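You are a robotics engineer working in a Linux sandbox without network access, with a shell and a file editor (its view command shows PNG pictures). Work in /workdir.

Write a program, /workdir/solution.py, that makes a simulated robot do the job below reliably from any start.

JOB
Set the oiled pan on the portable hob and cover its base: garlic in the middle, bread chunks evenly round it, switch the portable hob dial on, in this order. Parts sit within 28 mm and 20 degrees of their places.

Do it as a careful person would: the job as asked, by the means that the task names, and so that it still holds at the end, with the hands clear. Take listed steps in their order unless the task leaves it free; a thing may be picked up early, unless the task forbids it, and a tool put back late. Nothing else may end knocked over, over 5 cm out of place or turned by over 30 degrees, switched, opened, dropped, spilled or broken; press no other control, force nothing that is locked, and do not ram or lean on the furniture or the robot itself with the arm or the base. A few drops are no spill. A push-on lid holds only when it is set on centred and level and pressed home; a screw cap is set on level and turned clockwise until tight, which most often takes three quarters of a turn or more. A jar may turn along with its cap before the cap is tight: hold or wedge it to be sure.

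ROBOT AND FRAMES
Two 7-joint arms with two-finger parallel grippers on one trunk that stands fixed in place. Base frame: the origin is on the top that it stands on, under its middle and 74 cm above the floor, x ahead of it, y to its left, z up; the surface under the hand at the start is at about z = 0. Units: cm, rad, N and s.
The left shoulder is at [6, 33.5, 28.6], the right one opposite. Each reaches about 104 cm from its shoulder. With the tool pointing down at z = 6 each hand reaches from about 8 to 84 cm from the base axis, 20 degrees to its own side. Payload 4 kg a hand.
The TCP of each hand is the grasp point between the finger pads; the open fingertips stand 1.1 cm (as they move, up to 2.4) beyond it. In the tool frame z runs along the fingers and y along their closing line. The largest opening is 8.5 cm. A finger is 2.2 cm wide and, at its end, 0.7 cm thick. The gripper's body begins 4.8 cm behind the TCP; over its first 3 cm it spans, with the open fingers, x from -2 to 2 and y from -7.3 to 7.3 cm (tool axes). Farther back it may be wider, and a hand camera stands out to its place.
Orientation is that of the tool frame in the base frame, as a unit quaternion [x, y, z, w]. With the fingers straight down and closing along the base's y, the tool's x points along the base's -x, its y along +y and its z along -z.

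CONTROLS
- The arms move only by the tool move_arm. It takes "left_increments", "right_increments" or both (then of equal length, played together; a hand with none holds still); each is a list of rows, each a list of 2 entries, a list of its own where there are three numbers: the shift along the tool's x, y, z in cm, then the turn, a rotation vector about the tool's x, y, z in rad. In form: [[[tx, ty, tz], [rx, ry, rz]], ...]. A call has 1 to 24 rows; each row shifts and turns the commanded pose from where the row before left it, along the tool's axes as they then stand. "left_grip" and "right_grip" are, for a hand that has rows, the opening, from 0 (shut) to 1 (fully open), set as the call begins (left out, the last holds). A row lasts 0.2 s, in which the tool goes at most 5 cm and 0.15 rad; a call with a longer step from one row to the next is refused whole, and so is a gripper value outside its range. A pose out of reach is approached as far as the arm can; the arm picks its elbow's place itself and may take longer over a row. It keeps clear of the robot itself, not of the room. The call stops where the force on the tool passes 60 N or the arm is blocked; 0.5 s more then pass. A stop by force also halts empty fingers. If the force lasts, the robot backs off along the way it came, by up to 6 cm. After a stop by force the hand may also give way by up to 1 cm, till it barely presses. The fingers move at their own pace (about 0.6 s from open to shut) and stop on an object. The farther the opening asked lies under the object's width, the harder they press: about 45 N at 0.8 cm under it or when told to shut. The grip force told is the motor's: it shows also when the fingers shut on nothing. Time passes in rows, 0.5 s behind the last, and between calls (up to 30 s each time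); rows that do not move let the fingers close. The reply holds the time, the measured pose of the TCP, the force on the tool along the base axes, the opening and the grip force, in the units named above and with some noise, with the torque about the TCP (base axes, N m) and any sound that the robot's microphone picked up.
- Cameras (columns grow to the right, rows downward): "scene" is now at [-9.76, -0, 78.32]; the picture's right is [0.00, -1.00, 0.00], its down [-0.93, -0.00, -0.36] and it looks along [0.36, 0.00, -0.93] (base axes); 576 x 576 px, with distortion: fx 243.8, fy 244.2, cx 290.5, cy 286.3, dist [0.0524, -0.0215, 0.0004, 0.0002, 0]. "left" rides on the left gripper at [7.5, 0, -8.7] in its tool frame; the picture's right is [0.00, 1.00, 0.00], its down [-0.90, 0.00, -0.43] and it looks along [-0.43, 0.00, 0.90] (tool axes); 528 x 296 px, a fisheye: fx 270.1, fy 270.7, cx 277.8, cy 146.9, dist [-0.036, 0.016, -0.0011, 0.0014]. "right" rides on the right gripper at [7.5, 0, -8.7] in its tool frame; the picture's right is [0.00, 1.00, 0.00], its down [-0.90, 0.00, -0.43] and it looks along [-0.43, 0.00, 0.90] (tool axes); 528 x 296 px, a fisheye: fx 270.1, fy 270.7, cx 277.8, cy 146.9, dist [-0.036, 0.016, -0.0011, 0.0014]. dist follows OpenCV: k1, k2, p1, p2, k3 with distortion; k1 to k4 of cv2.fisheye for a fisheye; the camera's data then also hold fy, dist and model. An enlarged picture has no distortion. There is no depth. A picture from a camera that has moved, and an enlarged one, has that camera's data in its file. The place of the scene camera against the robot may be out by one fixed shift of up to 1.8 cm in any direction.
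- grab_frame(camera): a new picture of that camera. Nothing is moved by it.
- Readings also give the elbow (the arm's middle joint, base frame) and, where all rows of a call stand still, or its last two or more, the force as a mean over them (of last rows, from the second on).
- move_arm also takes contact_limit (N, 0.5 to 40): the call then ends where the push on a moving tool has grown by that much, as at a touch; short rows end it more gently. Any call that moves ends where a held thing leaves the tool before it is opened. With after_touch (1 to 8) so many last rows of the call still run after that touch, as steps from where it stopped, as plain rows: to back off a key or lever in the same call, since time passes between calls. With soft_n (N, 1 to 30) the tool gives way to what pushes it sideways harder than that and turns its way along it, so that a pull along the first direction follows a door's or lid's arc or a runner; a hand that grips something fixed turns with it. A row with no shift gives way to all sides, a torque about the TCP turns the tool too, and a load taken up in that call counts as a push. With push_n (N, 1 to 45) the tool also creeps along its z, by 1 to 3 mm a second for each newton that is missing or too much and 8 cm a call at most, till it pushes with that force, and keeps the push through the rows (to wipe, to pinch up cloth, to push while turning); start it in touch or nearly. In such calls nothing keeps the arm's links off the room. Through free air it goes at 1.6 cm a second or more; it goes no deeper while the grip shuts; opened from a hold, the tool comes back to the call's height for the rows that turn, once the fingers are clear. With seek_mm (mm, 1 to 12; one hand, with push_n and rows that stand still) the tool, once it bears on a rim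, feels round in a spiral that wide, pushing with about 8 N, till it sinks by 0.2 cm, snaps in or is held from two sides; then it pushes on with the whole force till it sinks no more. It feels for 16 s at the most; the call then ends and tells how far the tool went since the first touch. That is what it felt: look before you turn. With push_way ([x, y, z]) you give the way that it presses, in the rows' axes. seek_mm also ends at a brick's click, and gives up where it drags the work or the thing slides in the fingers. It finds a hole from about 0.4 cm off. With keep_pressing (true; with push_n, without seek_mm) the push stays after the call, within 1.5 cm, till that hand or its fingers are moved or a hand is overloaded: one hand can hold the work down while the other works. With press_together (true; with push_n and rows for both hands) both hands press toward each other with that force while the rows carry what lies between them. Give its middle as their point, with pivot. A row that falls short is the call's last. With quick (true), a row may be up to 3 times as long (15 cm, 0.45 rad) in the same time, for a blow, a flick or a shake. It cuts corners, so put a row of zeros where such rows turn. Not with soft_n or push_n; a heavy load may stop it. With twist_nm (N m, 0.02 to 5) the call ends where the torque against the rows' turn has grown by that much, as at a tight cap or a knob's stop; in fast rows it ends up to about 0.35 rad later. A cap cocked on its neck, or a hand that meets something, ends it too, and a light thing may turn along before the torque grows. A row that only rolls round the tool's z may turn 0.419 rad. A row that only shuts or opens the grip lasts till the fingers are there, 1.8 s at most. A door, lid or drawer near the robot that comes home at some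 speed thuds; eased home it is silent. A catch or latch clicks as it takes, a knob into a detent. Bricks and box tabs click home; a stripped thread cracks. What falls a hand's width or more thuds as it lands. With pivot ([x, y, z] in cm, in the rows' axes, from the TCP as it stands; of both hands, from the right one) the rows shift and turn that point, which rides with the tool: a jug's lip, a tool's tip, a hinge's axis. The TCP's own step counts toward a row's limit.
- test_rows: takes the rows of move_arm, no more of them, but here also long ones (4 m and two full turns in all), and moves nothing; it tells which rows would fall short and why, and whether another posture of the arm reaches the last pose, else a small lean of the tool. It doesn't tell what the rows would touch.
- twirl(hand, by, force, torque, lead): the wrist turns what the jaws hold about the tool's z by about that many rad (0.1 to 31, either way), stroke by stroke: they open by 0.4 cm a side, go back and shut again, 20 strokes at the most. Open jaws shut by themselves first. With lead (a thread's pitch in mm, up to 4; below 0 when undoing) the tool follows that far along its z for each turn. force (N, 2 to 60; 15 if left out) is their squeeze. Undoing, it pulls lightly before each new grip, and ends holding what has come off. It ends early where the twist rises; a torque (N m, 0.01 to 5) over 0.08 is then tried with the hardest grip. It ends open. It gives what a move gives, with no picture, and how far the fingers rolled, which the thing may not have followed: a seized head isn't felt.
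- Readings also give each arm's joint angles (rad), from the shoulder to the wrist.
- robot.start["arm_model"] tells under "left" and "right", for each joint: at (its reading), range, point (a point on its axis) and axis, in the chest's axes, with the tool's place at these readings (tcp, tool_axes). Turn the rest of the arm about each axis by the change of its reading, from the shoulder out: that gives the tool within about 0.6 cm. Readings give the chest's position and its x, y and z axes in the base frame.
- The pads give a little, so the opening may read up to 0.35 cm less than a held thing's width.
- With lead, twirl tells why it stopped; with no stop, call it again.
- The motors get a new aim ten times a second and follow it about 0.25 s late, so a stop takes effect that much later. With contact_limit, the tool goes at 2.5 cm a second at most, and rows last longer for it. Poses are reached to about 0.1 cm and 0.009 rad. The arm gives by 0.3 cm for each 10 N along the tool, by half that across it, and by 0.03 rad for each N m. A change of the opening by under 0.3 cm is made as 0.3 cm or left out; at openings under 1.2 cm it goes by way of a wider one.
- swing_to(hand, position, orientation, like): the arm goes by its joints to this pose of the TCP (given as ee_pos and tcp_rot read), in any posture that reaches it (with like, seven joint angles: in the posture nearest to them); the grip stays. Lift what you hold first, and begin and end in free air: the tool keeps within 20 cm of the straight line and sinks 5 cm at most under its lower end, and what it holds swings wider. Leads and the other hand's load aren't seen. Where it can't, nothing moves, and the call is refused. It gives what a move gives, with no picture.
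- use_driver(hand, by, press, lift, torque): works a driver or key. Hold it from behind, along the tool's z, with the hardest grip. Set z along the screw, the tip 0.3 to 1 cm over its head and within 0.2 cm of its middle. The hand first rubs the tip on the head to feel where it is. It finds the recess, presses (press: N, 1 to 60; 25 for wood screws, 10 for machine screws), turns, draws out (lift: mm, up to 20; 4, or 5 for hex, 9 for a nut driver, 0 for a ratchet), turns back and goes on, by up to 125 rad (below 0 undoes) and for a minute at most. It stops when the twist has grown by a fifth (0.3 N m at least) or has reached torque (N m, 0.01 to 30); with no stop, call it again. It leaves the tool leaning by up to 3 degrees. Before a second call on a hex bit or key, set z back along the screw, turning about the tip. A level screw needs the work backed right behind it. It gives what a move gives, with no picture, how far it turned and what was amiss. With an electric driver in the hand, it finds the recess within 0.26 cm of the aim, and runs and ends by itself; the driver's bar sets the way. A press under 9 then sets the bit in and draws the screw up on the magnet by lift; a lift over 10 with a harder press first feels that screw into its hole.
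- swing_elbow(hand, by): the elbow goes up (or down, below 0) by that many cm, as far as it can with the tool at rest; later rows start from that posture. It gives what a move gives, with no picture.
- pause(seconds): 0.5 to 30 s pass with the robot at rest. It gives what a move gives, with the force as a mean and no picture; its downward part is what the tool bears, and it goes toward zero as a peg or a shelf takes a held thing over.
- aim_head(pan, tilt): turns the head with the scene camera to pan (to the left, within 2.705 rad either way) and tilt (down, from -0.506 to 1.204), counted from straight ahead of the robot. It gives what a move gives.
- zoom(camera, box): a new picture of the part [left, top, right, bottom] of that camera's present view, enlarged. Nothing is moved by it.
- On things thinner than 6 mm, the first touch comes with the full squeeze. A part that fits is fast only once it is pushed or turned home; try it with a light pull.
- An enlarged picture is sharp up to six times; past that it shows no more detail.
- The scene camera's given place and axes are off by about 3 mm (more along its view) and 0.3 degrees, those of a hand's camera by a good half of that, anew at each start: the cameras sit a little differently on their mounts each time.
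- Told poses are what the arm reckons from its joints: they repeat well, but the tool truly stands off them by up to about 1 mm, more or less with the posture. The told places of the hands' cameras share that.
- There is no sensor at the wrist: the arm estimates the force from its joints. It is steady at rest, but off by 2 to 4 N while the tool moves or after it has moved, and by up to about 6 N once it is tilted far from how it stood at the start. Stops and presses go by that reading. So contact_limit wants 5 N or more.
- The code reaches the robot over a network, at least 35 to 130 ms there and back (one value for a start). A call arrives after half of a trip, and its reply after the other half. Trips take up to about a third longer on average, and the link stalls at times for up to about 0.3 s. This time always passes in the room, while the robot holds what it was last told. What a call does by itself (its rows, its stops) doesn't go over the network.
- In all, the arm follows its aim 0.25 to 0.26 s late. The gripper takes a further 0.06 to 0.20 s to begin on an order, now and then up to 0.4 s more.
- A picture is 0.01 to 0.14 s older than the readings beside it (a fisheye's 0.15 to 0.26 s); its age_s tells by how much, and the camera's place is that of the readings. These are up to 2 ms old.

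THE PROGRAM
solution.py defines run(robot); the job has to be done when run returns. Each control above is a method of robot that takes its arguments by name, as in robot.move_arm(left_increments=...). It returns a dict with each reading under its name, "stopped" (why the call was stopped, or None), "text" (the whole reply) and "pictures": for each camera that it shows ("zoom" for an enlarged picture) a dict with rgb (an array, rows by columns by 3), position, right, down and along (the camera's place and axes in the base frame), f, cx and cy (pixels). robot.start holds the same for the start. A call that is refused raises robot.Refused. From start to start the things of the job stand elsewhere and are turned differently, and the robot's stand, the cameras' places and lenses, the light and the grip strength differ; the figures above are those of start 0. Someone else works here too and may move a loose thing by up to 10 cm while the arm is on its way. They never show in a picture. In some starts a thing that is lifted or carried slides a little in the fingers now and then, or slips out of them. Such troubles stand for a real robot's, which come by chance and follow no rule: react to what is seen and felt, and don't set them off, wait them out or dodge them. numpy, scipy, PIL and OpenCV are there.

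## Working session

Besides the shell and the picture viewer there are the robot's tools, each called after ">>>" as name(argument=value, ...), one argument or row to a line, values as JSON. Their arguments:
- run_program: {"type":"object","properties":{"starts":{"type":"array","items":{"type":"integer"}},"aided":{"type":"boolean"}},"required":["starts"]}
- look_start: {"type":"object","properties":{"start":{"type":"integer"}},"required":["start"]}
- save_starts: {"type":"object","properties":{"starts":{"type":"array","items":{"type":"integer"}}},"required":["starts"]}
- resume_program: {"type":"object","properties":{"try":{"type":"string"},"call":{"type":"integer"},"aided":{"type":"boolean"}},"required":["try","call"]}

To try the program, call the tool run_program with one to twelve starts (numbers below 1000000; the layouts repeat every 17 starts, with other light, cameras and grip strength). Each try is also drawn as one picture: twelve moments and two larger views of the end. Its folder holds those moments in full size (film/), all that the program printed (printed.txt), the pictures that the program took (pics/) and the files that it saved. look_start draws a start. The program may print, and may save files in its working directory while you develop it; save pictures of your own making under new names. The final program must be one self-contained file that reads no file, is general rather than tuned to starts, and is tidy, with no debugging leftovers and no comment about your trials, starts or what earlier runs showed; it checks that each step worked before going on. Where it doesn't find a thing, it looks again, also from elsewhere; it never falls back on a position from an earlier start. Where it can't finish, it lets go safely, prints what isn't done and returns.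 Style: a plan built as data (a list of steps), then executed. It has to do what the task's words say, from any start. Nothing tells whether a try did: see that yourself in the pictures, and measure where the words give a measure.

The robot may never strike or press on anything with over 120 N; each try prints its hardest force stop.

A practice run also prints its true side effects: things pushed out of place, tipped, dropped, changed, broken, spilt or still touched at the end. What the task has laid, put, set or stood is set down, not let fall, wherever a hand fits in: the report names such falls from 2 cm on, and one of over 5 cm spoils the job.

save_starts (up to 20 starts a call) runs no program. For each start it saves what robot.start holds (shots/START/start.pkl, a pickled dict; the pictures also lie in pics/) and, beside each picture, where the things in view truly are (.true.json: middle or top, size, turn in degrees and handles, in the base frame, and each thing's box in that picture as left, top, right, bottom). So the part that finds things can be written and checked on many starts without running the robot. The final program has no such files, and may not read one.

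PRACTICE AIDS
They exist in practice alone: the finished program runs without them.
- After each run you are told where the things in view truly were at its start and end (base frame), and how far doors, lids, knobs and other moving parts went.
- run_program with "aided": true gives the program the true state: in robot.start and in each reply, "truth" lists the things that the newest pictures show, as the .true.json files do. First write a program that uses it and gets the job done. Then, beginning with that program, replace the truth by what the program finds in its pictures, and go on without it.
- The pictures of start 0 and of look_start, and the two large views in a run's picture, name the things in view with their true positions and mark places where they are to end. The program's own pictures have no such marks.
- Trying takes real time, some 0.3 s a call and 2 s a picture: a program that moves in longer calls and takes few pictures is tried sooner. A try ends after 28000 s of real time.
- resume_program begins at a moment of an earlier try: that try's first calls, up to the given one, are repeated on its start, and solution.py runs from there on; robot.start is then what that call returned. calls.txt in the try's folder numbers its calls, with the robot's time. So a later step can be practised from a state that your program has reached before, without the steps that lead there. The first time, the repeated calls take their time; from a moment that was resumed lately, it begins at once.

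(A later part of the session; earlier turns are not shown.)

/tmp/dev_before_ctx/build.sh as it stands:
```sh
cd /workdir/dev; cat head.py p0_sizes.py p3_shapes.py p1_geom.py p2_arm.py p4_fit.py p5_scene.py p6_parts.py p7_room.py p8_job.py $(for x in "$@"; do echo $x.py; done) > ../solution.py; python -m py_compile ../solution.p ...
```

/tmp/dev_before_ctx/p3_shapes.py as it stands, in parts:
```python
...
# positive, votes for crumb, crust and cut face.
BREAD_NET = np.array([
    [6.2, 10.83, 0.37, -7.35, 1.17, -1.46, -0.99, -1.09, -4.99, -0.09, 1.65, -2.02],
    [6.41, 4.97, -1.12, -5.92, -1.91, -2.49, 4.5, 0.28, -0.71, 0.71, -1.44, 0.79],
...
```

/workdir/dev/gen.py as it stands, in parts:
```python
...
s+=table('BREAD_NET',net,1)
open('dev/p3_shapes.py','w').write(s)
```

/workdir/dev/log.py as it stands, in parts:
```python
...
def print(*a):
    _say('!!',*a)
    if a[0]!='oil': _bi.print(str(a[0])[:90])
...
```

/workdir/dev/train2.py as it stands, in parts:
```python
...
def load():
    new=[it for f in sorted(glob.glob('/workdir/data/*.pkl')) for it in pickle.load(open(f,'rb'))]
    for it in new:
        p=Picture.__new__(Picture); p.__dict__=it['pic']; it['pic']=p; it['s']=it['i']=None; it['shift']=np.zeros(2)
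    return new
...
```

```bash
cd /workdir; cat dev/p7_room.py
```

```text
# ------------------------------------------------------------------ the room, and ways to move things in it

APPROACH, LIFT, STEEPEST_GRIP = 8.0, 5.0, 1.35
FINGER_GAPS = {0.7: 0.0, 0.35: 0.8}
RELEASE_GAP = 0.15
SURFACE_TRUST = 0.15
PAN_BALLS = np.array([(*(radius * heading(turn))[:2], z, size) for turn in turns(24)
                      for radius, z, size in ((OIL_RADIUS, 0.4, 0.4), (RIM_RADIUS, RIM_HEIGHT, 0.1))]
                     + [(*point, HANDLE_RADIUS) for point in np.linspace(*HANDLE, 7)])


@dataclass(eq=False)
class Part:
    kind: Kind
    frame: np.ndarray


@dataclass(eq=False)
class Move:
    """How a part is gripped (the tool's pose in its frame, the width, the fingers' gap) and where it is put."""
    part: Part
    grip: np.ndarray
    width: float
    gap: float
    goal: np.ndarray
    cost: float
    lifted: bool = True


def overlaps(part, others):
    """Whether the core of a part lies within any of some others."""
    core = carry(part.frame, np.vstack([0.6 * part.kind.corners, [0, 0, 0]]))
    return any(other.kind.solid(other.frame)(core).min() < PART_GIVE for other in others)


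def most_convincing(candidates, wanted):
    """Of pairs (part, merit), the best parts that can all be there at once, and of each kind no more than are wanted."""
    parts = []
    for part, merit in sorted(candidates, key=lambda pair: -pair[1]):
        if (merit > 0.8 and sum(other.kind is part.kind for other in parts) < wanted[part.kind]
                and not overlaps(part, parts) and not any(overlaps(other, [part]) for other in parts)):
            parts.append(part)
    return parts


def pan_solid(frame):
    back = inv(frame)

    def distance(points):
        local = carry(back, points)
        section = np.stack([length(local[..., :2]), local[..., 2]], -1)
        wall = off_segment(section, (OIL_RADIUS + 0.2, PAN_FLOOR), (RIM_RADIUS - 0.15, RIM_HEIGHT)) - 0.15
        base = beyond(section - (OIL_RADIUS, PAN_FLOOR - SURFACE_TRUST))
        return np.min([wall, base, off_segment(local, *HANDLE) - HANDLE_RADIUS], axis=0)
    return distance


class Room:
    """Where things stand, as far as they have been seen."""

    def __init__(self, arms):
        self.arms, self.parts = arms, []
        self.hob = self.pan = self.board = self.leaflet = None
        self.left_edge = None
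        self.failed_grips, self.vacant_spots = [], []

    def note_pan(self, frame):
        """The room is taken to be bare no farther to the left than the pan or the left arm have been seen to reach."""
        self.pan = frame
        reach = carry(frame, PAN_BALLS[:, :3])[:, 1].max() + 4
        self.left_edge = max(self.left_edge or self.arms[0].shoulder[1] + 18, reach)

    def solids(self, arm, without=None, carried=()):
        """All that this arm must keep off."""
        found = [lambda points: points[..., 2] + SURFACE_TRUST, column(np.zeros(3), 6, 10), column(np.zeros(3), 4, 90)]
        found += [column(other.foot, 6, other.shoulder[2] + 6) for other in self.arms]
        found += [other.solid() for other in self.arms if other is not arm]
        if self.hob is not None:
            found += [block(self.hob, *HOB_CORNERS), column(self.dial, DIAL_RADIUS, self.dial[2])]
        if self.board is not None:
            found.append(block(self.board, (-BOARD_HALF, -BOARD_HALF, -BOARD_TOP), (BOARD_HALF, BOARD_HALF, -SURFACE_TRUST)))
        if self.leaflet is not None:
            found.append(block(self.leaflet, (-0.2, -LEAFLET_HALF - 2.5, -3), (8, LEAFLET_HALF + 2.5, LEAFLET_LENGTH)))
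        if self.pan is not None:
            found.append(lambda points: self.left_edge - points[..., 1])
            found += [pan_solid(self.pan)] if without is not self.pan else []
        return found + [part.kind.solid(part.frame) for part in self.parts if part is not without and part not in carried]

    @property
    def dial(self):
        return carry(self.hob, DIAL[None])[0]

    def in_pan(self, point):
        return self.pan is not None and length(point[:2] - self.pan[:2, 3]) < RIM_RADIUS

    def levels_at(self, point, margin=1.0, pan=True):
        """The heights of the surfaces on which something at this point may stand."""
        if pan and self.in_pan(point):
            return [self.pan[2, 3] + PAN_FLOOR]
        tops = [(self.hob, *HOB_CORNERS)]
        tops += [(self.board, (-BOARD_HALF, -BOARD_HALF), (BOARD_HALF, BOARD_HALF))] if self.board is not None else []
        offs = [block(frame, (*low[:2], -99), (*high[:2], 99))(point[None])[0] for frame, low, high in tops]
        return [top[0][2, 3] for top, off in zip(tops, offs) if off < margin] + ([0.0] if min(offs) > -margin else [])

    def could_hold(self, point):
        """Whether a part could lie here: not far above a surface, and not on the dial or in the leaflet's print."""
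        in_print = self.leaflet is not None and block(self.leaflet, (-0.5, -LEAFLET_HALF - 2, -9), (40, LEAFLET_HALF + 2, 40))(point[None])[0] < 0
        in_robot = min(length((point - foot)[:2]) for foot in (np.zeros(3), *(arm.foot for arm in self.arms))) < 6
        return (not in_print and not in_robot and length(point - self.dial) > 2.5
                and any(0 < point[2] - level < 4.5 for level in self.levels_at(point, 2.5)))

    def places_under(self, picture, pixel, height):
        """The points at a height above some surface that a pixel may show."""
        levels = {0.0, BOARD_TOP, HOB_TOP} | ({self.pan[2, 3] + PAN_FLOOR} if self.pan is not None else set())
        points = [picture.ground(pixel, level + height) for level in sorted(levels)]
        return [point for point, level in zip(points, sorted(levels)) if level in self.levels_at(point) and self.could_hold(point)]

    def covers(self, point):
        """The outlines of things that can hide a part at this point, or be taken for a piece of it."""
        (x0, y0, _), (x1, y1, _) = HOB_CORNERS
        found = [carry(part.frame, part.kind.corners) for part in self.parts if 2.4 < length(part.frame[:3, 3] - point) < 7.5]
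        if point[2] < HOB_TOP:
            found.append(carry(self.hob, lattice(np.linspace(x0, x1, 9), np.linspace(y0, y1, 9)).reshape(-1, 3)))
        if self.pan is not None and not self.in_pan(point):
            found.append(carry(self.pan, RIM_RADIUS * heading(turns(24)) + RIM_HEIGHT * UP))
        return found

    def crowding(self, arm, part, feet):
        """How little room the hand would have round a part that stood on each of these points."""
        balls = np.array([(*(radius * heading(turn))[:2], height, 0) for turn in turns(12)
                          for radius, height in ((0, 1), (3, 1), (6, 2.5), (9, 2.5), (12, 2.5))])
        gaps = np.array([clearance(self.solids(arm, part), carry_balls(pose(feet), ball[None])) for ball in balls])
        return 100 * (np.clip(1 - gaps, 0, 2).T / (2 + length(balls[:, :2])) ** 2).sum(1) + 0.2 * abs(length(feet - arm.shoulder * [1, 1, 0]) - 36)

    def free_spot(self, arm, part):
        """A level place with room round it, where the arm is at ease."""
        points = lattice(np.arange(20, 56, 1.5), np.arange(-45, 0, 1.5)).reshape(-1, 3)
        levels = [self.levels_at(point, 4.0) for point in points]
        points = np.array([point + level[0] * UP for point, level in zip(points, levels) if level in ([0.0], [BOARD_TOP])])
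        return points[self.crowding(arm, part, points).argmin()]

    def next_view(self, arm, part, distance, pictures):
        """A tool pose near the present one from which a part is in plain sight, and from another side than before."""
        point, solids = part.frame[:3, 3], self.solids(arm, part)
        tools = np.array([arm.aimed_at(point, distance, yaw, pitch)
                          for yaw in turns(18) for pitch in (0.25, -0.05, -0.35, -0.65, 0.55, 0.8)])
        ways = ((tools @ arm.mount)[:, :3, 3] - point) / distance
        lines = np.pad(point + ways[:, None] * np.arange(2.5, 20, 1.0)[:, None], [(0, 0), (0, 0), (0, 1)])
        costs = (2 * np.maximum(2.0 - clearance(solids, lines), 0) + np.arccos(np.minimum(ways[:, 2], 1))
                 + 0.15 * np.abs(arm.angles(tools) - arm.angles(arm.pose)).sum(1))
        for picture in pictures:
            costs += 6 * np.maximum(0.55 - length(ways - (picture.eye - point) / distance), 0)
        usable = arm.reaches(tools[:, None]) & (clearance(solids, carry_balls(tools, hand_balls(arm.opening))) > 2)
        if not usable.any():
            raise Trouble(f"the camera cannot get near a {part.kind.name}")
        return tools[usable][costs[usable].argmin()]

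    def access(self, arm, part, tools, widths, gap, least=0.15):
        """How cramped the hand is at each tool pose and on its ways to and from it; infinite where it cannot be."""
        solids, balls = self.solids(arm, part), hand_balls(widths, gap)
        ways = np.stack([backed(tools, APPROACH), backed(tools, 4), backed(tools, 2), tools,
                         raised(tools, 2), raised(tools, LIFT)], 1)
        room = np.where(arm.reaches(ways), 1.0, -1.0)
        for way in (3, 2, 4, 1, 5, 0):
            able = room > least
            room[able] = np.minimum(room[able], clearance(solids, carry_balls(ways[able, way], balls[able])))
        return np.where(room > least, 6 * np.maximum(0.65 - room, 0) ** 2 + np.maximum(0.65 - room, 0), np.inf)

    def grip_costs(self, frame, grips):
        """The drawbacks of each grip on a part at a pose: its own, its slant, and its likeness to one that has failed."""
        picks = frame @ grips.poses
        costs = grips.costs + slant_cost(picks)
        for failed in self.failed_grips:
            costs += 1.5 * ((length((picks - failed)[:, :3, 3]) < 2) & (abs(picks[:, :3, 1] @ failed[:3, 1]) > 0.93))
        return costs

    def best_move(self, arm, part, grips, rests, spots, limit):
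        """The least awkward move under a cost limit, or None. Each grip puts the part at its rest on one of the spots."""
        picks, puts = part.frame @ grips.poses, rests @ grips.poses
        costs = self.grip_costs(part.frame, grips) + slant_cost(puts) + lean_cost(rests)
        order, best = np.argsort(costs)[:np.sum(costs < limit)], None
        for batch, (gap, dearer) in product(np.array_split(order, len(order) // 300 + 1), FINGER_GAPS.items()):
            batch = batch[costs[batch] + dearer < limit]
            picked = costs[batch] + dearer + self.access(arm, part, picks[batch], grips.widths[batch], gap)
            for spot in spots:
                batch, picked = batch[picked < limit], picked[picked < limit] + 0.1
                total = picked + self.access(arm, part, spot @ puts[batch], grips.widths[batch], RELEASE_GAP)
                if len(total) and total.min() < limit:
                    i, limit = batch[total.argmin()], total.min()
                    best = Move(part, grips.poses[i], grips.widths[i], gap, spot @ rests[i], limit)
        return best

    def move_to(self, arm, part, goal, limit):
        """A move that sets the part level on its goal, or just beside it where the neighbours crowd that."""
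        spots = goal @ pose([(0, 0, 0), (0, 0.25, 0), (0, -0.25, 0), (-0.5, 0, 0), (0, 0.6, 0), (0, -0.6, 0)])
        corners, grips = np.pad(part.kind.corners, [(0, 0), (0, 1)]), part.kind.firm
        free = clearance(self.solids(arm, part), carry_balls(raised(spots, 0.4), corners)) > PART_GIVE
        return self.best_move(arm, part, grips, np.tile(np.eye(4), (len(grips.poses), 1, 1)), spots[free], limit)

    def awkwardness(self, arm, part, frame):
        """The drawback of the best plain grip from above that a part would allow at a pose."""
        grips = part.kind.firm
        costs = self.grip_costs(frame, grips)
        plain = np.argsort(costs)[:300]
        return min((costs[plain] + self.access(arm, part, frame @ grips.poses[plain], grips.widths[plain], max(FINGER_GAPS))).min(), 8)

    def choose(self, arm, parts, goal, crowded):
        """The part to take to a goal next. Those that a plain upright grip suits are saved for the crowded places."""
        def hindrance(part):
            grips = part.kind.firm
            plain = (tilt_of(grips.poses) > np.pi - 0.1) & (abs(grips.poses[:, 1, 1]) > 0.99)
            cramped = self.access(arm, part, part.frame @ grips.poses[plain], grips.widths[plain], max(FINGER_GAPS))
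            return min(cramped.min(), 9) + 9 * tilt_of(part.frame)

        parts = sorted(parts, key=hindrance)
        for part in parts if crowded else parts[::-1]:
            if len(parts) == 1 or self.move_to(arm, part, goal, 3.5):
                return part
        return next((part for part in parts if self.move_aside(arm, part, goal, part.kind.firm)), parts[0])

    def spots_before(self, arm, part, goal):
        """Frames on a free spot, first those from which the wrist need hardly turn to take the part on to its goal."""
        spot = self.free_spot(arm, part)
        swings = [np.arctan2(*(point - arm.shoulder)[1::-1]) for point in (spot, goal[:3, 3])]
        return upright(spot, yaw_of(goal) + swings[0] - swings[1] + np.radians([0, 45, -45, 90, -90, 135, -135, 180]))

    def move_aside(self, arm, part, goal, grips, limit=35.0):
        """A move to a free spot that leaves the part as near upright as one of the grips can."""
        return self.best_move(arm, part, grips, most_upright(part.kind, grips), self.spots_before(arm, part, goal), limit)

    def ways_out(self, arm, part):
        """Straight ways along its surface on which a part gets to more room, as rows of shifts, with their drawbacks."""
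        corners = np.pad(carry(raised(part.frame, 0.3), part.kind.corners), [(0, 0), (0, 1)])
        level = min(self.levels_at(part.frame[:3, 3], 2), key=lambda level: abs(level + 0.3 - corners[:, 2].min()))
        shifts = np.multiply.outer([0, 4, 7, 10, 14, 18], heading(yaw_of(self.hob) + turns(16))).reshape(-1, 3)
        ways = pose(np.linspace(0, shifts, 19, axis=1))
        feet = part.frame[:3, 3] * [1, 1, 0] + level * UP + shifts
        costs = 0.3 * self.crowding(arm, part, feet) + 0.1 * length(shifts)
        gaps = clearance(self.solids(arm, part), carry_balls(ways, corners)).min(1)
        free = [i for i in np.argsort(costs) if shifts[i].any() and gaps[i] > min(gaps[0], 0) - 0.05 and self.levels_at(feet[i], 2) == [level]]
        here, *there = ((ways[i], costs[i] + self.awkwardness(arm, part, ways[i, -1] @ part.frame)) for i in [0, *free[:20]])
        return [(way, cost) for way, cost in there if cost < here[1] - 1]

    def move_out(self, arm, part, grips):
        """A move that draws a hemmed-in part along its surface into the open."""
        solids, picks, ways = self.solids(arm, part), part.frame @ grips.poses, self.ways_out(arm, part)
        holds = []
        for gap, dearer in FINGER_GAPS.items():
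            costs = self.grip_costs(part.frame, grips) + dearer + self.access(arm, part, picks, grips.widths, gap)
            holds += [(i, gap, costs[i]) for i in np.argsort(costs)[:30] if costs[i] < np.inf]
        for (i, gap, cost), (way, _) in sorted(product(holds, ways), key=lambda pair: pair[0][2] + pair[1][1]):
            tools, width = way @ picks[i], grips.widths[i]
            if (arm.reaches(tools) and clearance(solids, carry_balls(tools, hand_balls(width))).min() > 0.15
                    and self.access(arm, part, tools[-1:], [width], RELEASE_GAP)[0] < np.inf):
                return Move(part, grips.poses[i], width, gap, way[-1] @ part.frame, cost, lifted=False)
        return None

    def move_nearer(self, arm, part, goal):
        """A move after which a part is easier to take to its goal: by a firm grip if one has room and can right it."""
        firm = self.move_aside(arm, part, goal, part.kind.firm)
        if firm and tilt_of(firm.goal) < 0.6:
            return firm
        pinches = part.kind.pinches(part.frame)
        if firm:
            return self.move_aside(arm, part, goal, pinches, firm.cost - 2) or firm
        return self.move_out(arm, part, pinches) or self.move_aside(arm, part, goal, pinches)

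    def pan_move(self, arm, goal):
        """A grip on the pan's rim, and a path that takes the pan to its goal, turning it as far as one grip can."""
        solids, hand = self.solids(arm, self.pan), hand_balls(0.4, 1.3)
        around = self.solids(arm, self.pan, [part for part in self.parts if self.in_pan(part.frame[:3, 3])])
        height, turn = max(goal[2, 3], self.pan[2, 3]) + 2.6, wrapped(yaw_of(goal) - yaw_of(self.pan))
        lifted = raised(self.pan, height - self.pan[2, 3])
        ways = [turn, turn - np.sign(turn) * 2 * np.pi, 0.7 * turn, 0.4 * turn, 0, -0.4 * turn]
        sides = sorted(turns(24)[2:-1], key=lambda side: abs(abs(wrapped(side)) - 0.7))
        for way, side, flip, lateness in product(ways, sides, (0, np.pi), (1, 2.5, 0.4)):
            grip = (spin(2, side) @ pose((RIM_RADIUS - 0.1, 0, RIM_HEIGHT)) @ spin(1, WALL_LEAN)
                    @ downward((0, 0, -0.8), np.pi / 2 + flip))
            shares = eased(int(max(apart(self.pan, goal)[0] / 1.6, abs(way) / 0.06)) + 4)
            places = lifted[:3, 3] + np.outer(shares, goal[:3, 3] - lifted[:3, 3]) * [1, 1, 0]
            level = upright(places, yaw_of(self.pan) + way * np.interp(shares, [0, lateness / (1 + lateness), 1], [0, 1 / (1 + lateness), 1]))
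            end = raised(level[-1], goal[2, 3] - height)
            tools = np.array([backed(self.pan @ grip, APPROACH), self.pan @ grip, lifted @ grip, *(level @ grip),
                              end @ grip, backed(end @ grip, APPROACH)])
            if (arm.reaches(tools) and clearance(solids, carry_balls(tools[:2], hand)).min() > 0.4
                    and clearance(around, carry_balls(tools, hand)).min() > 0.4
                    and clearance(around, carry_balls(np.array([*level, raised(end, 0.5)]), PAN_BALLS)).min() > 0.4):
                return grip, line(self.pan, lifted, 1.2) + list(level)
        raise Trouble("no grip on the pan's rim can take it to the hob")


def slant_cost(tools):
    slants = np.pi - tilt_of(tools)
    return np.where(slants < STEEPEST_GRIP, 1.2 * slants ** 2, np.inf)


def lean_cost(rests):
    """The drawback of letting go of a part that leans: from far enough over it may not right itself."""
    return np.interp(tilt_of(rests), [0, 0.3, 0.7, np.pi], [0, 0.9, 4, 21])


def most_upright(kind, grips):
    """For each grip, the part's pose on the plane z = 0 that leans least while the hand stays off that plane."""
    axes = np.cross(grips.poses[:, :3, 2], -UP) + [1e-6, 0, 0]
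    rests, open_ = np.tile(spin(0, np.pi), (len(axes), 1, 1)), np.arange(len(axes))
    for lean in np.radians(np.arange(0, 170, 8)):
        frames = pose(np.zeros((len(open_), 3)), Rotation.from_rotvec(lean * axes[open_] / length(axes[open_])[:, None]).as_matrix())
        frames = raised(frames, -(frames[:, 2, :3] @ kind.corners.T).min(1))
        tools, balls = frames @ grips.poses[open_], hand_balls(grips.widths[open_], RELEASE_GAP)
        heights = (balls[..., :3] @ tools[:, 2, :3, None])[..., 0] + tools[:, 2, 3:] - 1.25 * balls[..., 3]
        fits = heights.min(1) > 0.1
        rests[open_[fits]], open_ = frames[fits], open_[~fits]
        if not len(open_):
            break
    return rests
```

```bash
cd /workdir; cat dev/p8_job.py
```

```text
# ------------------------------------------------------------------ the job

OVERVIEW, CLOSE_UP = 44, 25
PAN_LOOKOUTS = [(44, 38), (24, 38)], [(52, 22), (32, 22), (32, 48)]
HOB_LOOKOUTS = [(40, -8), (22, -8)], [(32, 12), (32, -28), (50, -8)]
FOOD_LOOKOUTS = ([(22, -12), (22, -38), (42, -38), (42, -12)],
                 [(32, -25), (50, -25), (32, -54), (14, -52), (14, -20), (14, 6), (50, 8)])
TOUCH = 6.0


def placed(frame, goal, far=1.3, turn=np.radians(12)):
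    return np.less(apart(frame, goal), (far, turn)).all()


class Cook:
    """The steps of the job. Each looks first, does what is still to do, and raises Trouble if that fails."""

    def __init__(self, robot):
        self.left, self.right = Arm(robot, "left"), Arm(robot, "right")
        self.room = Room([self.left, self.right])
        self.kinds = {kind.name: kind for kind in (Clove(), Chunk())}
        self.white, self.load, self.surveyed = {}, None, False

    # ---- getting about

    def travel(self, arm, goal):
        if placed(arm.pose, goal, 0.15, 0.02):
            return
        balls, solids = hand_balls(arm.opening), self.room.solids(arm, self.load and self.load.part)
        if clearance(solids, carry_balls(goal, balls)) <= 0:
            raise Trouble(f"the {arm.side} hand has no room where it should go")
        if self.load:
            balls = np.vstack([balls, [*inv(self.load.grip)[:3, 3], self.load.part.kind.radius]])
        arm.follow(arm.route(goal, solids, balls))
        arm.lift_elbow()

    def view(self, arm, point, distance, yaw=0.0):
        """Take the camera over a point, if there is room for the hand; tells whether there was."""
        goals = np.array([arm.aimed_at(point, distance, yaw, pitch) for pitch in (0.25, 0.1, -0.05, 0.45, -0.25)])
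        usable = arm.reaches(goals[:, None]) & (clearance(self.room.solids(arm), carry_balls(goals, hand_balls(FULL_OPENING))) > 3.5)
        if usable.any():
            self.travel(arm, goals[usable.argmax()])
        return usable.any()

    def tour(self, arm, spots, level=0.0):
        """Take the arm's open hand over each spot in turn."""
        if arm.opening < FULL_OPENING - 0.3:
            arm.grip(FULL_OPENING)
        return (arm for x, y in spots if self.view(arm, np.array([x, y, level]), OVERVIEW))

    def park(self, arm):
        self.travel(arm, arm.aimed_at(np.array([26, np.sign(arm.foot[1]) * 38, 0]), OVERVIEW))

    def get_ready(self):
        for arm, y in ((self.left, 38), (self.right, -38)):
            arm.slide(raised(arm.pose, max(38 - arm.pose[2, 3], 1)))
            arm.swing(arm.aimed_at(np.array([36, y, 0]), OVERVIEW + 3))

    # ---- the hob and its dial

    def find_hob(self):
        """Find the hob. Two views of its dial from opposite sides also tell how the camera sits on its mount."""
        arm, views = self.right, []
        for spots in HOB_LOOKOUTS:
            views += [arm.look_wide() for _ in self.tour(arm, spots)]
            self.room.hob = find_hob(views)
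            if self.room.hob is not None:
                break
        else:
            raise Trouble("the hob is not to be seen")
        (first, one), (second, other) = [(self.look_at_dial(side), arm.pose) for side in (-1, 1)]
        shift = np.linalg.lstsq((other - one)[:2, :3], (first - second)[:2, 3], rcond=0.1)[0]
        if length(shift) < 0.8:
            arm.lens_shift += shift
            self.room.hob[:2, 3] += (first[:3, 3] + one[:3, :3] @ shift - self.room.dial)[:2]

    def look_at_dial(self, side):
        """The dial's frame, seen with the camera to the left (1) or the right (-1) of the arm."""
        arm, point = self.right, self.room.dial
        seen = self.view(arm, point, CLOSE_UP, np.arctan2(*(point - arm.shoulder)[1::-1]) + side * np.pi / 2)
        dial = find_dial(arm.look_closely(point, 4.2), point) if seen else None
        if dial is None:
            raise Trouble("the dial's pointer is not to be seen")
        return dial

    def switch_on(self):
        arm, room, opening = self.right, self.room, 2 * DIAL_RADIUS + 1.4
        for side in (-1, -1, 1, 1):
            dial = self.look_at_dial(side)
            turn = wrapped(yaw_of(room.hob) + DIAL_ON - yaw_of(dial))
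            if abs(turn) < 0.1:
                return
            tools = downward(dial[:3, 3] + (fingertip(2 * DIAL_RADIUS) - 1.4) * UP,
                             np.add.outer(turns(24), np.linspace(0, turn - 0.08, 10)))
            gaps = clearance(room.solids(arm), carry_balls(raised(tools, 2.5), hand_balls(opening + 4))).min(1)
            path = tools[np.argmax(np.where(arm.reaches(tools) & arm.reaches(raised(tools, APPROACH)), gaps, -9))]
            arm.grip(opening)
            self.travel(arm, raised(path[0], LIFT))
            arm.slide(path[0], contact_limit=2 * TOUCH)
            arm.grip(2 * DIAL_RADIUS - 0.5)
            arm.follow(line(arm.pose, path[-1], turn_step=0.06), slack=np.inf, twist_nm=0.6)
            arm.grip(opening)
            arm.slide(raised(arm.pose, LIFT))
        raise Trouble("the dial does not stay at ON")

    # ---- the pan

    def measure_pan(self, arm, near):
        """Whether views from either side of a point show the pan there; notes its pose."""
        views = [arm.look_wide() for _ in self.tour(arm, [near[:2] + (side, 0) for side in (10, -10)], near[2])]
        pan = find_pan(views, self.white[arm], near, 4) if views else None
        if pan is not None:
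            self.room.note_pan(pan)
        return pan is not None

    def find_pan(self):
        self.park(self.right)
        arm, views = self.left, []
        for spots in PAN_LOOKOUTS:
            views += [arm.look_wide() for _ in self.tour(arm, spots)]
            if not views:
                continue
            self.white.setdefault(arm, table_tone(views))
            oil, oily = find_oil(views, self.white[arm], np.array([35, 28, 0]), 34)
            near = oil[:3, 3] * [1, 1, 0]
            if HOB_TOP in self.room.levels_at(near, -4, pan=False):
                near = find_oil(views, self.white[arm], near + HOB_TOP * UP, 6)[0][:3, 3] - PAN_FLOOR * UP
            if self.measure_pan(arm, near):
                return
        raise Trouble("the pan is not to be seen")

    def pan_is_set(self):
        hob = self.room.hob
        return self.measure_pan(self.right, hob[:3, 3]) and placed(self.room.pan, hob @ spin(2, HANDLE_HEADING), 1.8)

    def set_pan(self):
        goal = self.room.hob @ spin(2, HANDLE_HEADING)
        for _ in range(3):
            self.find_pan()
            if placed(self.room.pan, goal, 1.2, 0.1):
                break
            self.carry_pan(goal)
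            if placed(self.room.pan, goal):
                break
        self.park(self.left)
        if not self.pan_is_set():
            raise Trouble("the pan is not square on the ring")

    def carry_pan(self, goal):
        arm, room = self.left, self.room
        grip, path = room.pan_move(arm, goal)
        arm.grip(3.0)
        self.travel(arm, backed(room.pan @ grip, APPROACH))
        for goal_tool in (backed(room.pan @ grip, 4), room.pan @ grip):
            arm.slide(goal_tool, contact_limit=2 * TOUCH)
            oil, oily = find_oil([arm.look()], self.white[arm], room.pan[:3, 3], 3)
            if oily < 0.25 or length((oil - room.pan)[:2, 3]) > 1.4:
                raise Trouble("the pan has been moved")
        arm.grip(0)
        if arm.opening < 0.12:
            raise Trouble("the fingers missed the pan's rim")
        try:
            arm.follow([frame @ grip for frame in path], slack=1.2)
        finally:
            self.lower_pan(grip)

    def lower_pan(self, grip):
        """Set the pan down on what is under it, and take the fingers off its rim."""
        arm = self.left
        pan = arm.pose @ inv(grip)
        drop = pan[2, 3] - max(self.room.levels_at(pan[:3, 3], OIL_RADIUS, pan=False))
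        if arm.opening > 0.12:
            arm.slide(raised(arm.pose, -drop - 0.1), 0.4, slack=np.inf, contact_limit=8)
        self.room.pan = raised(pan, -drop)
        arm.grip(3.0)
        arm.slide(backed(arm.pose, APPROACH))

    # ---- finding the garlic and the bread

    def survey(self):
        """Find the board, the leaflet and all parts, from further places if some are missing."""
        arm, room, views, tiles = self.right, self.room, [], []
        over_pan = [room.pan[:2, 3] + (side, 0) for side in (-5, 5)] if room.pan is not None else []
        for spots in (over_pan + FOOD_LOOKOUTS[0], FOOD_LOOKOUTS[1]):
            for _ in self.tour(arm, spots):
                views.append(arm.look_wide())
                tiles.append(arm.look_sharp())
            self.white.setdefault(arm, table_tone(views))
            room.board = find_board(views, self.white[arm])
            if room.leaflet is None:
                room.leaflet = find_leaflet([view for view in views if view.eye[0] > 35])
            wanted = {kind: sum(place[0] == name for place in PLACES) for name, kind in self.kinds.items()}
            room.parts = most_convincing([pair for kind, count in wanted.items() for pair in self.parts_in(tiles, kind, count)], wanted)
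            if len(room.parts) == len(PLACES):
                break
        self.surveyed = True

    def sights(self, kind, pictures, near, most=4):
        showing = [picture for picture in pictures if picture.shows(near, picture.focal[0] * 1.5 / length(near - picture.eye))]
        return [Sight(kind, picture, self.white[self.right], near, self.room.covers(near))
                for picture in sorted(showing, key=lambda picture: length(picture.eye - near))[:most]]

    def parts_in(self, tiles, kind, count):
        """What may be parts of a kind in some pictures, where they were last seen or anywhere else, with their merits."""
        room, found = self.room, []
        for frame in [part.frame for part in room.parts if part.kind is kind]:
            if sights := self.sights(kind, tiles, frame[:3, 3], 3):
                again = refit_part(sights, frame, [0.2, 0.2, 0, 0, 0, 0.12])
                if quality(sights, again) > kind.convincing:
                    found.append((frame if placed(again, frame, 0.4, 0.17) else again, quality(sights, again) + 0.1))
        for tile in tiles if len(found) < count else ():
            pixel = (tile.eye[2] - 2) / tile.focal[0]
            for at in kind.likely_pixels(tile.rgb, self.white[self.right], pixel):
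                for near in room.places_under(tile, at, kind.stand):
                    if any(length(near - frame[:3, 3]) < 1.5 for frame, _ in found) or not tile.shows(near, 1.5 / pixel):
                        continue
                    sights = self.sights(kind, tiles, near, 3)
                    frame = sights and fit_part(kind, sights, near, room.levels_at(near))
                    if sights and room.could_hold(frame[:3, 3]):
                        found.append((frame, quality(sights, frame) + 0.03 * len(sights)))
        return [(Part(kind, frame), merit / kind.convincing - 0.25 * sum(length(frame[:3, 3] - spot) < 2 for spot in room.vacant_spots))
                for frame, merit in found]

    def examine(self, part):
        """Fit a part's pose to close views of it; one that leans gets more views."""
        arm, room, kind = self.right, self.room, part.kind
        near, pictures = part.frame[:3, 3], []
        for count in (2, 4):
            while len(pictures) < count:
                self.travel(arm, room.next_view(arm, part, CLOSE_UP, pictures))
                pictures.append(arm.look_closely(near, 5.2))
            sights = self.sights(kind, pictures, near)
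            frame = fit_part(kind, sights, near, room.levels_at(near))
            if quality(sights, frame) > kind.convincing and tilt_of(frame) < 0.1:
                break
        if quality(sights, frame) < 0.85 * kind.convincing or overlaps(Part(kind, frame), [other for other in room.parts if other is not part]):
            room.vacant_spots.append(near)
            raise Trouble(f"a {kind.name} is not where it was seen")
        part.frame = frame

    def glance(self, part):
        """Whether one look from where the hand is shows a part about where it is thought to be; corrects its pose."""
        near = part.frame[:3, 3]
        sights = self.sights(part.kind, [self.right.look_closely(near, 4.6)], near)
        if not sights:
            return False
        frame = refit_part(sights, part.frame, [0.2, 0.2, 0, 0, 0, 0.12])
        if quality(sights, frame) < part.kind.convincing or not placed(frame, part.frame, 0.7, 0.25):
            return False
        part.frame = frame
        return True

    # ---- moving them

    def reach_for(self, move):
        """Bring the open fingers before a part; tells whether it still lies as it did when the move was planned."""
        arm, part, planned = self.right, move.part, move.part.frame
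        arm.grip(move.width + 2 * move.gap)
        self.travel(arm, backed(planned @ move.grip, APPROACH))
        if self.glance(part):
            part.frame = between(planned, part.frame, 0.4)
        else:
            self.examine(part)
            self.travel(arm, backed(planned @ move.grip, APPROACH))
        return placed(part.frame, planned, 0.7, 0.25)

    def pick(self, move):
        arm, part = self.right, move.part
        tool = part.frame @ move.grip
        self.room.failed_grips.append(tool)
        arm.slide(backed(tool, 3.5))
        arm.slide(tool, slack=0.35, contact_limit=TOUCH)
        if not arm.close_gently(move.width, part.kind.squeeze):
            raise Trouble(f"the fingers found no {part.kind.name}")
        self.load = move
        if move.lifted:
            arm.slide(raised(arm.pose, LIFT), 1.0)

    def holds(self):
        """Whether the part is still between the fingers. So light a grip may not show in the force; then the camera tells."""
        arm, kind = self.right, self.load.part.kind
        if arm.squeeze() > FAINT_SQUEEZE:
            return True
        frame = arm.pose @ inv(self.load.grip)
        fingers = np.split(carry(arm.pose, hand_balls(arm.opening)[:2 * len(FINGER), :3]), 2)
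        return quality([Sight(kind, arm.look_closely(frame[:3, 3], 4.2), self.white[arm], frame[:3, 3], fingers)], frame) > 0.1

    def put(self, goal):
        """Take the part in the hand to a pose, and let go of it there."""
        arm, move = self.right, self.load
        tool = raised(goal @ move.grip, 0.1)
        if move.lifted:
            self.travel(arm, raised(tool, LIFT))
            if not self.holds():
                raise Trouble(f"the {move.part.kind.name} has slipped")
            arm.slide(raised(tool, 3.0))
        arm.slide(tool, 0.4, slack=1.5, contact_limit=TOUCH)
        self.release()

    def release(self):
        arm, move = self.right, self.load
        frame = arm.pose @ inv(move.grip)
        for gap in (RELEASE_GAP, 0.3, 0.5):
            arm.grip(max(move.width + 2 * gap, arm.opening + 0.35))
            if arm.squeeze() < FAINT_SQUEEZE:
                break
        move.part.frame, self.load = raised(frame, -0.1), None
        arm.follow(line(arm.pose, backed(arm.pose, 3), 1.2) + line(backed(arm.pose, 3), backed(arm.pose, APPROACH)))

    def goal_of(self, place):
        name, frame = place
        return raised(self.room.pan @ spin(2, -HANDLE_HEADING) @ frame, PAN_FLOOR + self.kinds[name].stand)

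    def part_at(self, place):
        return next((part for part in self.room.parts
                     if part.kind.name == place[0] and placed(part.frame, self.goal_of(place))), None)

    def take_stock(self):
        if not self.pan_is_set():
            self.set_pan()
        self.survey()

    def lay(self, place):
        """Bring a part to a place in the pan: at once if one grip suits both ends, else by way of a free spot."""
        if not self.surveyed:
            self.take_stock()
        arm, room, goal, aside = self.right, self.room, self.goal_of(place), None
        for _ in range(8):
            if self.part_at(place):
                return
            settled = [self.part_at(other) for other in PLACES]
            spare = [part for part in room.parts if part not in settled]
            in_the_way = [part for part in spare if length((part.frame - goal)[:2, 3]) < 4]
            choice = in_the_way or [part for part in spare if part.kind.name == place[0]]
            if not choice:
                raise Trouble(f"no {place[0]} is to be seen")
            part = room.choose(arm, choice, goal, sum(map(bool, settled)) > len(PLACES) / 2)
            if part is not aside:
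                self.examine(part)
            if self.part_at(place):
                return
            direct = part.kind.name == place[0] and room.move_to(arm, part, goal, 8.0 if part is aside else 5.0)
            move = direct or room.move_nearer(arm, part, goal)
            if not move:
                raise Trouble(f"the fingers cannot get at a {part.kind.name}")
            if self.reach_for(move):
                self.pick(move)
                self.put(move.goal)
                room.failed_grips.pop()
                if not direct or not self.glance(part):
                    self.examine(part)
                    aside = part
        raise Trouble(f"the {place[0]} does not stay in its place")

    def check_base(self):
        """Look at the pan and all that is in it afresh, and put right what has shifted."""
        self.take_stock()
        for place in PLACES:
            self.lay(place)

    # ---- after trouble, and at the end

    def put_back(self):
        """Set what the right hand holds down where it came from or, failing that, on what is under it."""
        try:
            self.put(self.load.part.frame)
        except Trouble:
            if self.load and self.holds():
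                self.right.slide(raised(self.right.pose, -self.right.pose[2, 3]), 0.5, slack=np.inf, contact_limit=TOUCH)
                self.release()

    def let_go(self):
        """Put back what the right hand holds, and draw both hands up."""
        self.surveyed = False
        if self.load and self.holds():
            self.put_back()
        self.load = None
        for arm in (self.left, self.right):
            if arm.pose[2, 3] < 18:
                arm.grip(arm.opening + 0.5)
                arm.slide(backed(arm.pose, 5), slack=np.inf)
                arm.slide(raised(arm.pose, max(24 - arm.pose[2, 3], 1)), slack=np.inf)

    def withdraw(self):
        for arm in (self.right, self.left):
            self.park(arm)


PLACES = [("garlic clove", spin(2, GARLIC_HEADING))] + [
    ("bread chunk", spin(2, np.radians(turn)) @ pose((radius, 0, 0))) for radius, turn in BREAD_PLACES]

PLAN = [
    ("raise the hands", Cook.get_ready),
    ("find the hob", Cook.find_hob),
    ("find the garlic and the bread", Cook.survey),
    ("set the pan on the hob", Cook.set_pan),
    *[(f"lay a {place[0]} in place {number}", Cook.lay, place) for number, place in enumerate(PLACES)],
    ("check the pan's base", Cook.check_base),
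    ("switch the hob on", Cook.switch_on),
    ("draw the hands back", Cook.withdraw),
]
LET_GO = "let go", Cook.let_go
RETRIES = 8


def run(robot):
    cook = Cook(robot)

    def succeeds(title, action, *details):
        try:
            action(cook, *details)
        except (Trouble, robot.Refused) as trouble:
            print(f"{title}: {trouble}")
            return False
        return True

    for number, step in enumerate(PLAN):
        if not succeeds(*step) and not any(succeeds(*LET_GO) and succeeds(*step) for _ in range(RETRIES)):
            if succeeds(*LET_GO):
                succeeds(*PLAN[-1])
            print("Not done:", "; ".join(title for title, *_ in PLAN[number:]))
            return
    print("Done: the pan is on the hob with its base covered, and the hob is on.")
```

```bash
cd /workdir; cat > /tmp/inst.py <<'E'
import pickle,numpy as np,re
nb=pickle.load(open('dev/netB.pkl','rb'))
print(nb.shape)
def num(x): s=f'{x:.2f}'.rstrip('0').rstrip('.'); return '0' if s in('-0','') else s
rows=['['+', '.join(num(x) for x in r)+']' for r in nb]
t='BREAD_NET = np.array([\n'+',\n'.join('    '+r for r in rows)+'])\n'
s=open('dev/p3_shapes.py').read()
s=s[:s.index('BREAD_NET = ')]+t
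open('dev/p3_shapes.py','w').write(s)
E
python /tmp/inst.py; tail -27 dev/p3_shapes.py; sh dev/build.sh log; cat dev/log.py; (OMP_NUM_THREADS=1 python dev/sim.py 3 > /tmp/s3.txt 2>&1 &  OMP_NUM_THREADS=1 python dev/sim.py 8 > /tmp/s8.txt 2>&1; wait); tail -15 /tmp/s3.txt /tmp/s8.txt
```

```text
(24, 12)
# How bread looks. Each row is a unit that weighs the eight traits of a pixel, adds a bias and, where the sum is
# positive, votes for crumb, crust and cut face.
BREAD_NET = np.array([
    [6.41, 2.53, -0.71, 3.25, -0.39, -4.32, 1.13, 0.12, -14.66, 0.6, 3.82, -0.04],
    [-9.54, 2.03, -2.33, -19.31, 11.85, -0.5, 1.68, -0.06, -2.46, -0.05, -3.75, -1.1],
    [-4.69, 4.37, -1.58, -3.95, 3.76, -0.65, -3.94, 4.18, -2.94, -0.11, -1.11, -1.7],
    [3.97, 6.52, 2.15, 3.58, 0.82, 4.17, -0.36, 1.49, 0.76, 1.4, 0.96, 2.24],
    [-8.28, 14.44, 1.87, -6.61, -1.5, -1.86, -1.59, 2.05, -2.25, -2.62, 0.45, -2.67],
    [-9.21, 2.05, 2.5, -22.45, 6.64, -2.15, -0.44, -0.33, 0.9, -1.23, -3.11, -2.03],
    [5.25, 2.37, 0.7, -5.9, 6.19, -0.27, 4.91, -9.13, -0.96, -1.45, 1.18, 0.8],
    [-8.17, 11.41, 3.4, -2.59, 3.94, -2.07, 0.13, -0.29, 0.31, 2.43, 1.65, 1.07],
    [-3.64, -3.3, -1.38, -7.01, -10.66, 0.08, 1.07, -0.94, 2.02, -1.82, -0.27, -1.37],
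    [-9.32, -13.94, -0.3, 8.97, 15.52, 0.4, -0.81, -0.81, -0.58, -1.07, 0.88, -4.65],
    [6.89, -10.01, -0.7, 4.88, -5.86, 0.8, 1.04, 2.83, 3.79, -0.08, 0.3, -2.68],
    [4.98, -6.84, -0.76, 8.47, -6.95, 0.55, 0.33, -0.27, 1.54, -1.16, 0.66, -1.69],
    [-6.65, 4.03, 3.88, 1.08, 1.35, -2.75, -0.38, -2.17, 0.02, -2.76, -0.38, -0.38],
    [-0.51, 0.16, 0.53, 1.21, -1.26, -1.17, 5.71, -11.35, 0.37, -1.55, -1.66, -0.62],
    [-1.15, 0.59, -0.49, -0.01, 4.14, -0.58, -5.97, -0.47, -2.09, -1.03, -0.1, 0.42],
    [-13.94, -10.14, -3.32, 3.08, 1.75, 1.79, -2.08, 0.2, -0.02, 2.65, 2.96, -0.05],
    [7.07, 2.34, 1.58, 10.76, -11.23, -0.98, -2.02, -1.79, 0.28, -1.77, -2.3, -0.44],
    [2.94, -11.3, -0.26, 3.39, -1.66, 0.02, -0.74, 0.51, 4.57, 0.62, -1.99, 0.51],
    [3.55, 3.01, -1.43, 12.52, -6.37, 3.17, 1.04, -1.15, -1.62, 0.88, -1.66, -2.35],
    [-0.93, -2.46, -1.52, 0.31, 1.84, -1.33, 1.59, 0.1, -0.61, 0.82, 0.72, -0.18],
    [-14.76, -2.89, -1.63, -4.05, 2.7, -1.31, -1.28, 0.19, 0.88, -1.76, -0.12, -0.86],
    [-2.47, 0.54, -0.1, 1.65, -0.89, 0.05, 7.99, -1.76, 1.03, 0.59, -0.21, 1.31],
    [11.57, 3.79, 4.78, 7.86, 0.7, 0.67, -0.05, 0.18, -2.4, -2.23, 0.24, -2.2],
    [-3.57, -0.18, -0.2, 2.14, 0.72, -0.16, -9.4, 5.97, -0.55, -0.24, 0.35, 1.74]])
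1683 ../solution.py


# ---- development logging
import pickle as _pk, time as _tm, traceback as _tb
_run=run; _N=[0]; _S={}
import builtins as _bi
def _say(*a): _bi.print(f"[{_S.get('t',0):.0f}]",*a,file=open('log.txt','a'))
def print(*a):
    _say('!!',*a)
    if a[0]!='oil': _bi.print(str(a[0])[:90])
def _f(F): return f"{F[:3,3].round(2).tolist()} y{np.degrees(yaw_of(F)):.0f} t{np.degrees(tilt_of(F)):.0f}"
def _true(name,P):
    T=[t for t in _S.get('truth',[]) if t['name']==name]
    if not T: return ''
    t=min(T,key=lambda t:length(P-t['centre'])); return f" TRUE {t['centre']} y{t.get('yaw')} t{t.get('tilt')}"
class _Spy:
    def __init__(s,r): s.r=r; s.start=r.start; s.Refused=r.Refused
    def __getattr__(s,n):
        def call(**k):
            o=getattr(s.r,n)(**k); _S['t']=o.get('time',_S.get('t',0)); _S['n']=_S.get('n',0)+1
            if o.get('truth'): _S['truth']=o['truth']
            if o.get('stopped'): _say('STOP',o['stopped'][11:].split(';')[0][:70]); _S['stops']=_S.get('stops',0)+1
            if n in('zoom','grab_frame'):
                _N[0]+=1; p=dict(list(o['pictures'].values())[0]); c=_S.get('cook'); a=getattr(c,k['camera'])
                p['rgb']=cv2.imencode('.png',p['rgb'])[1] if _S.get('keep',1) else None
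                p.update(truth=o.get('truth'),who=[f.name for f in _tb.extract_stack()][-6:-1],tool=a.pose,opening=a.opening,shift=a.lens_shift.copy(),white=c.white.get(a),t=_S['t'],
                         held=c.load and (c.load.part.kind.name,c.load.grip),hob=c.room.hob,pan=c.room.pan)
                _pk.dump(p,open(f'p{_N[0]:03d}.pkl','wb'))
            if n in('swing_to',) and 0: _say(n,np.round(o[k['hand']+'_joint angles'],2).tolist())
            return o
        return call
def _wrap(cls,name,after):
    f=getattr(cls,name)
    def g(self,*a,**k):
        t=_tm.process_time(); r=f(self,*a,**k); m=after(self,r,*a); d=_tm.process_time()-t
        if m: _say(name,m,f'({d:.0f}s)' if d>4 else '')
        return r
    setattr(cls,name,g)
_q0=quality
def quality(s,f): _S['q']=q=_q0(s,f); return q
_i0=Cook.__init__
def _init(s,r): _i0(s,r); _S['cook']=s
Cook.__init__=_init
_wrap(Cook,'examine',lambda c,r,p:f"{_f(p.frame)} q{_S['q']:.2f} p{_N[0]}"+_true(p.kind.name,p.frame[:3,3]))
_wrap(Cook,'glance',lambda c,r,p:f"{r} {_f(p.frame)} q{_S['q']:.2f} p{_N[0]}"+_true(p.kind.name,p.frame[:3,3]))
_wrap(Cook,'pick',lambda c,r,m:f"cost {m.cost:.1f} w{m.width:.2f} gap {m.gap} slant {np.degrees(np.pi-tilt_of(c.right.pose)):.0f} {' '.join(_S['g'][-2:])}{'' if m.lifted else ' DRAG'} goal {_f(m.goal)} call {_S['n']}")
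def _held(c,r):
    F=c.right.pose@inv(c.load.grip)
    return f"{r} F{c.right.reading('grasp_force')} {_f(F)}"+_true(c.load.part.kind.name,F[:3,3])
_wrap(Cook,'holds',_held)
_e0=Cook.examine
def _ex(c,p):
    try: _e0(c,p)
    except Trouble: _say('examine FAILED',_f(p.frame),f"q{_S['q']:.2f} p{_N[0]}"+_true(p.kind.name,p.frame[:3,3])); raise
Cook.examine=_ex
_wrap(Cook,'measure_pan',lambda c,r,*a:r and _f(c.room.pan)+_true('oiled pan',c.room.pan[:3,3]) or 'NONE')
_wrap(Cook,'look_at_dial',lambda c,r,*a:_f(r)+f" shift {c.right.lens_shift.round(2)}"+_true('portable hob dial',r[:3,3]))
_wrap(Cook,'lower_pan',lambda c,r,*a:_f(c.room.pan))
_s0=Cook.survey
def _sv(c):
    t=_tm.process_time(); _s0(c); r=c.room
    _say('survey',f'({_tm.process_time()-t:.0f}s) shift',c.right.lens_shift.round(2),'hob',_f(r.hob),'board',r.board is not None and _f(r.board),'leaflet',r.leaflet is not None and _f(r.leaflet),f"call {_S['n']}")
    print('   ',' | '.join(p.kind.name[0]+str(p.frame[:3,3].round(1).tolist())+f"y{np.degrees(yaw_of(p.frame)):.0f}"+(f" t{np.degrees(tilt_of(p.frame)):.0f}" if tilt_of(p.frame)>.05 else '') for p in r.parts))
Cook.survey=_sv
PLAN=[(s[0],getattr(Cook,s[1].__name__) if s[1].__name__ in('survey',) else s[1],*s[2:]) for s in PLAN]
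_wrap(Arm,'grip',lambda a,r,o:_S.setdefault('g',[]).append(f'{o:.2f}>{a.opening}/{a.reading("grasp_force")}') or 0)
def run(robot):
    t=_tm.time()
    try: _run(_Spy(robot))
    finally: _say('END real',round(_tm.time()-t),'cpu',round(_tm.process_time()),'pics',_N[0],'calls',_S['n'])tail: option used in invalid context -- 1
```

```bash
cd /workdir; tail -n 12 /tmp/s3.txt | cut -c1-200; tail -n 12 /tmp/s8.txt | cut -c1-200
```

```text
3: cpu 51 t 554 | pan side 105 | DRAG[-7.  0.]([23 -1] t151>151 c2.1 w3.4 s7,7) | ASIDE([16 -1] t151>88 c13.5 w3.4 s3,63) | ASIDE([ 39 -45] t88>16 c3.9 w3.4 s18,55) | 1.5 | 2.6 | 2.7 | 2.0 | 2.1 | 2.3
8: cpu 53 t 561 | pan side -45 | DRAG[-10.  10.]([ 22 -24] t0>0 c3.6 w2.5 s17,17) | 3.0/w2.3/s15,15 | 1.6 | 2.6 | 2.9 | 1.6 | 2.3 | 2.3 | ASIDE([ 20 -17] t0>0 c6.8 w4.1 s21,21) | 2.3 | ASIDE([51 -8] t
```

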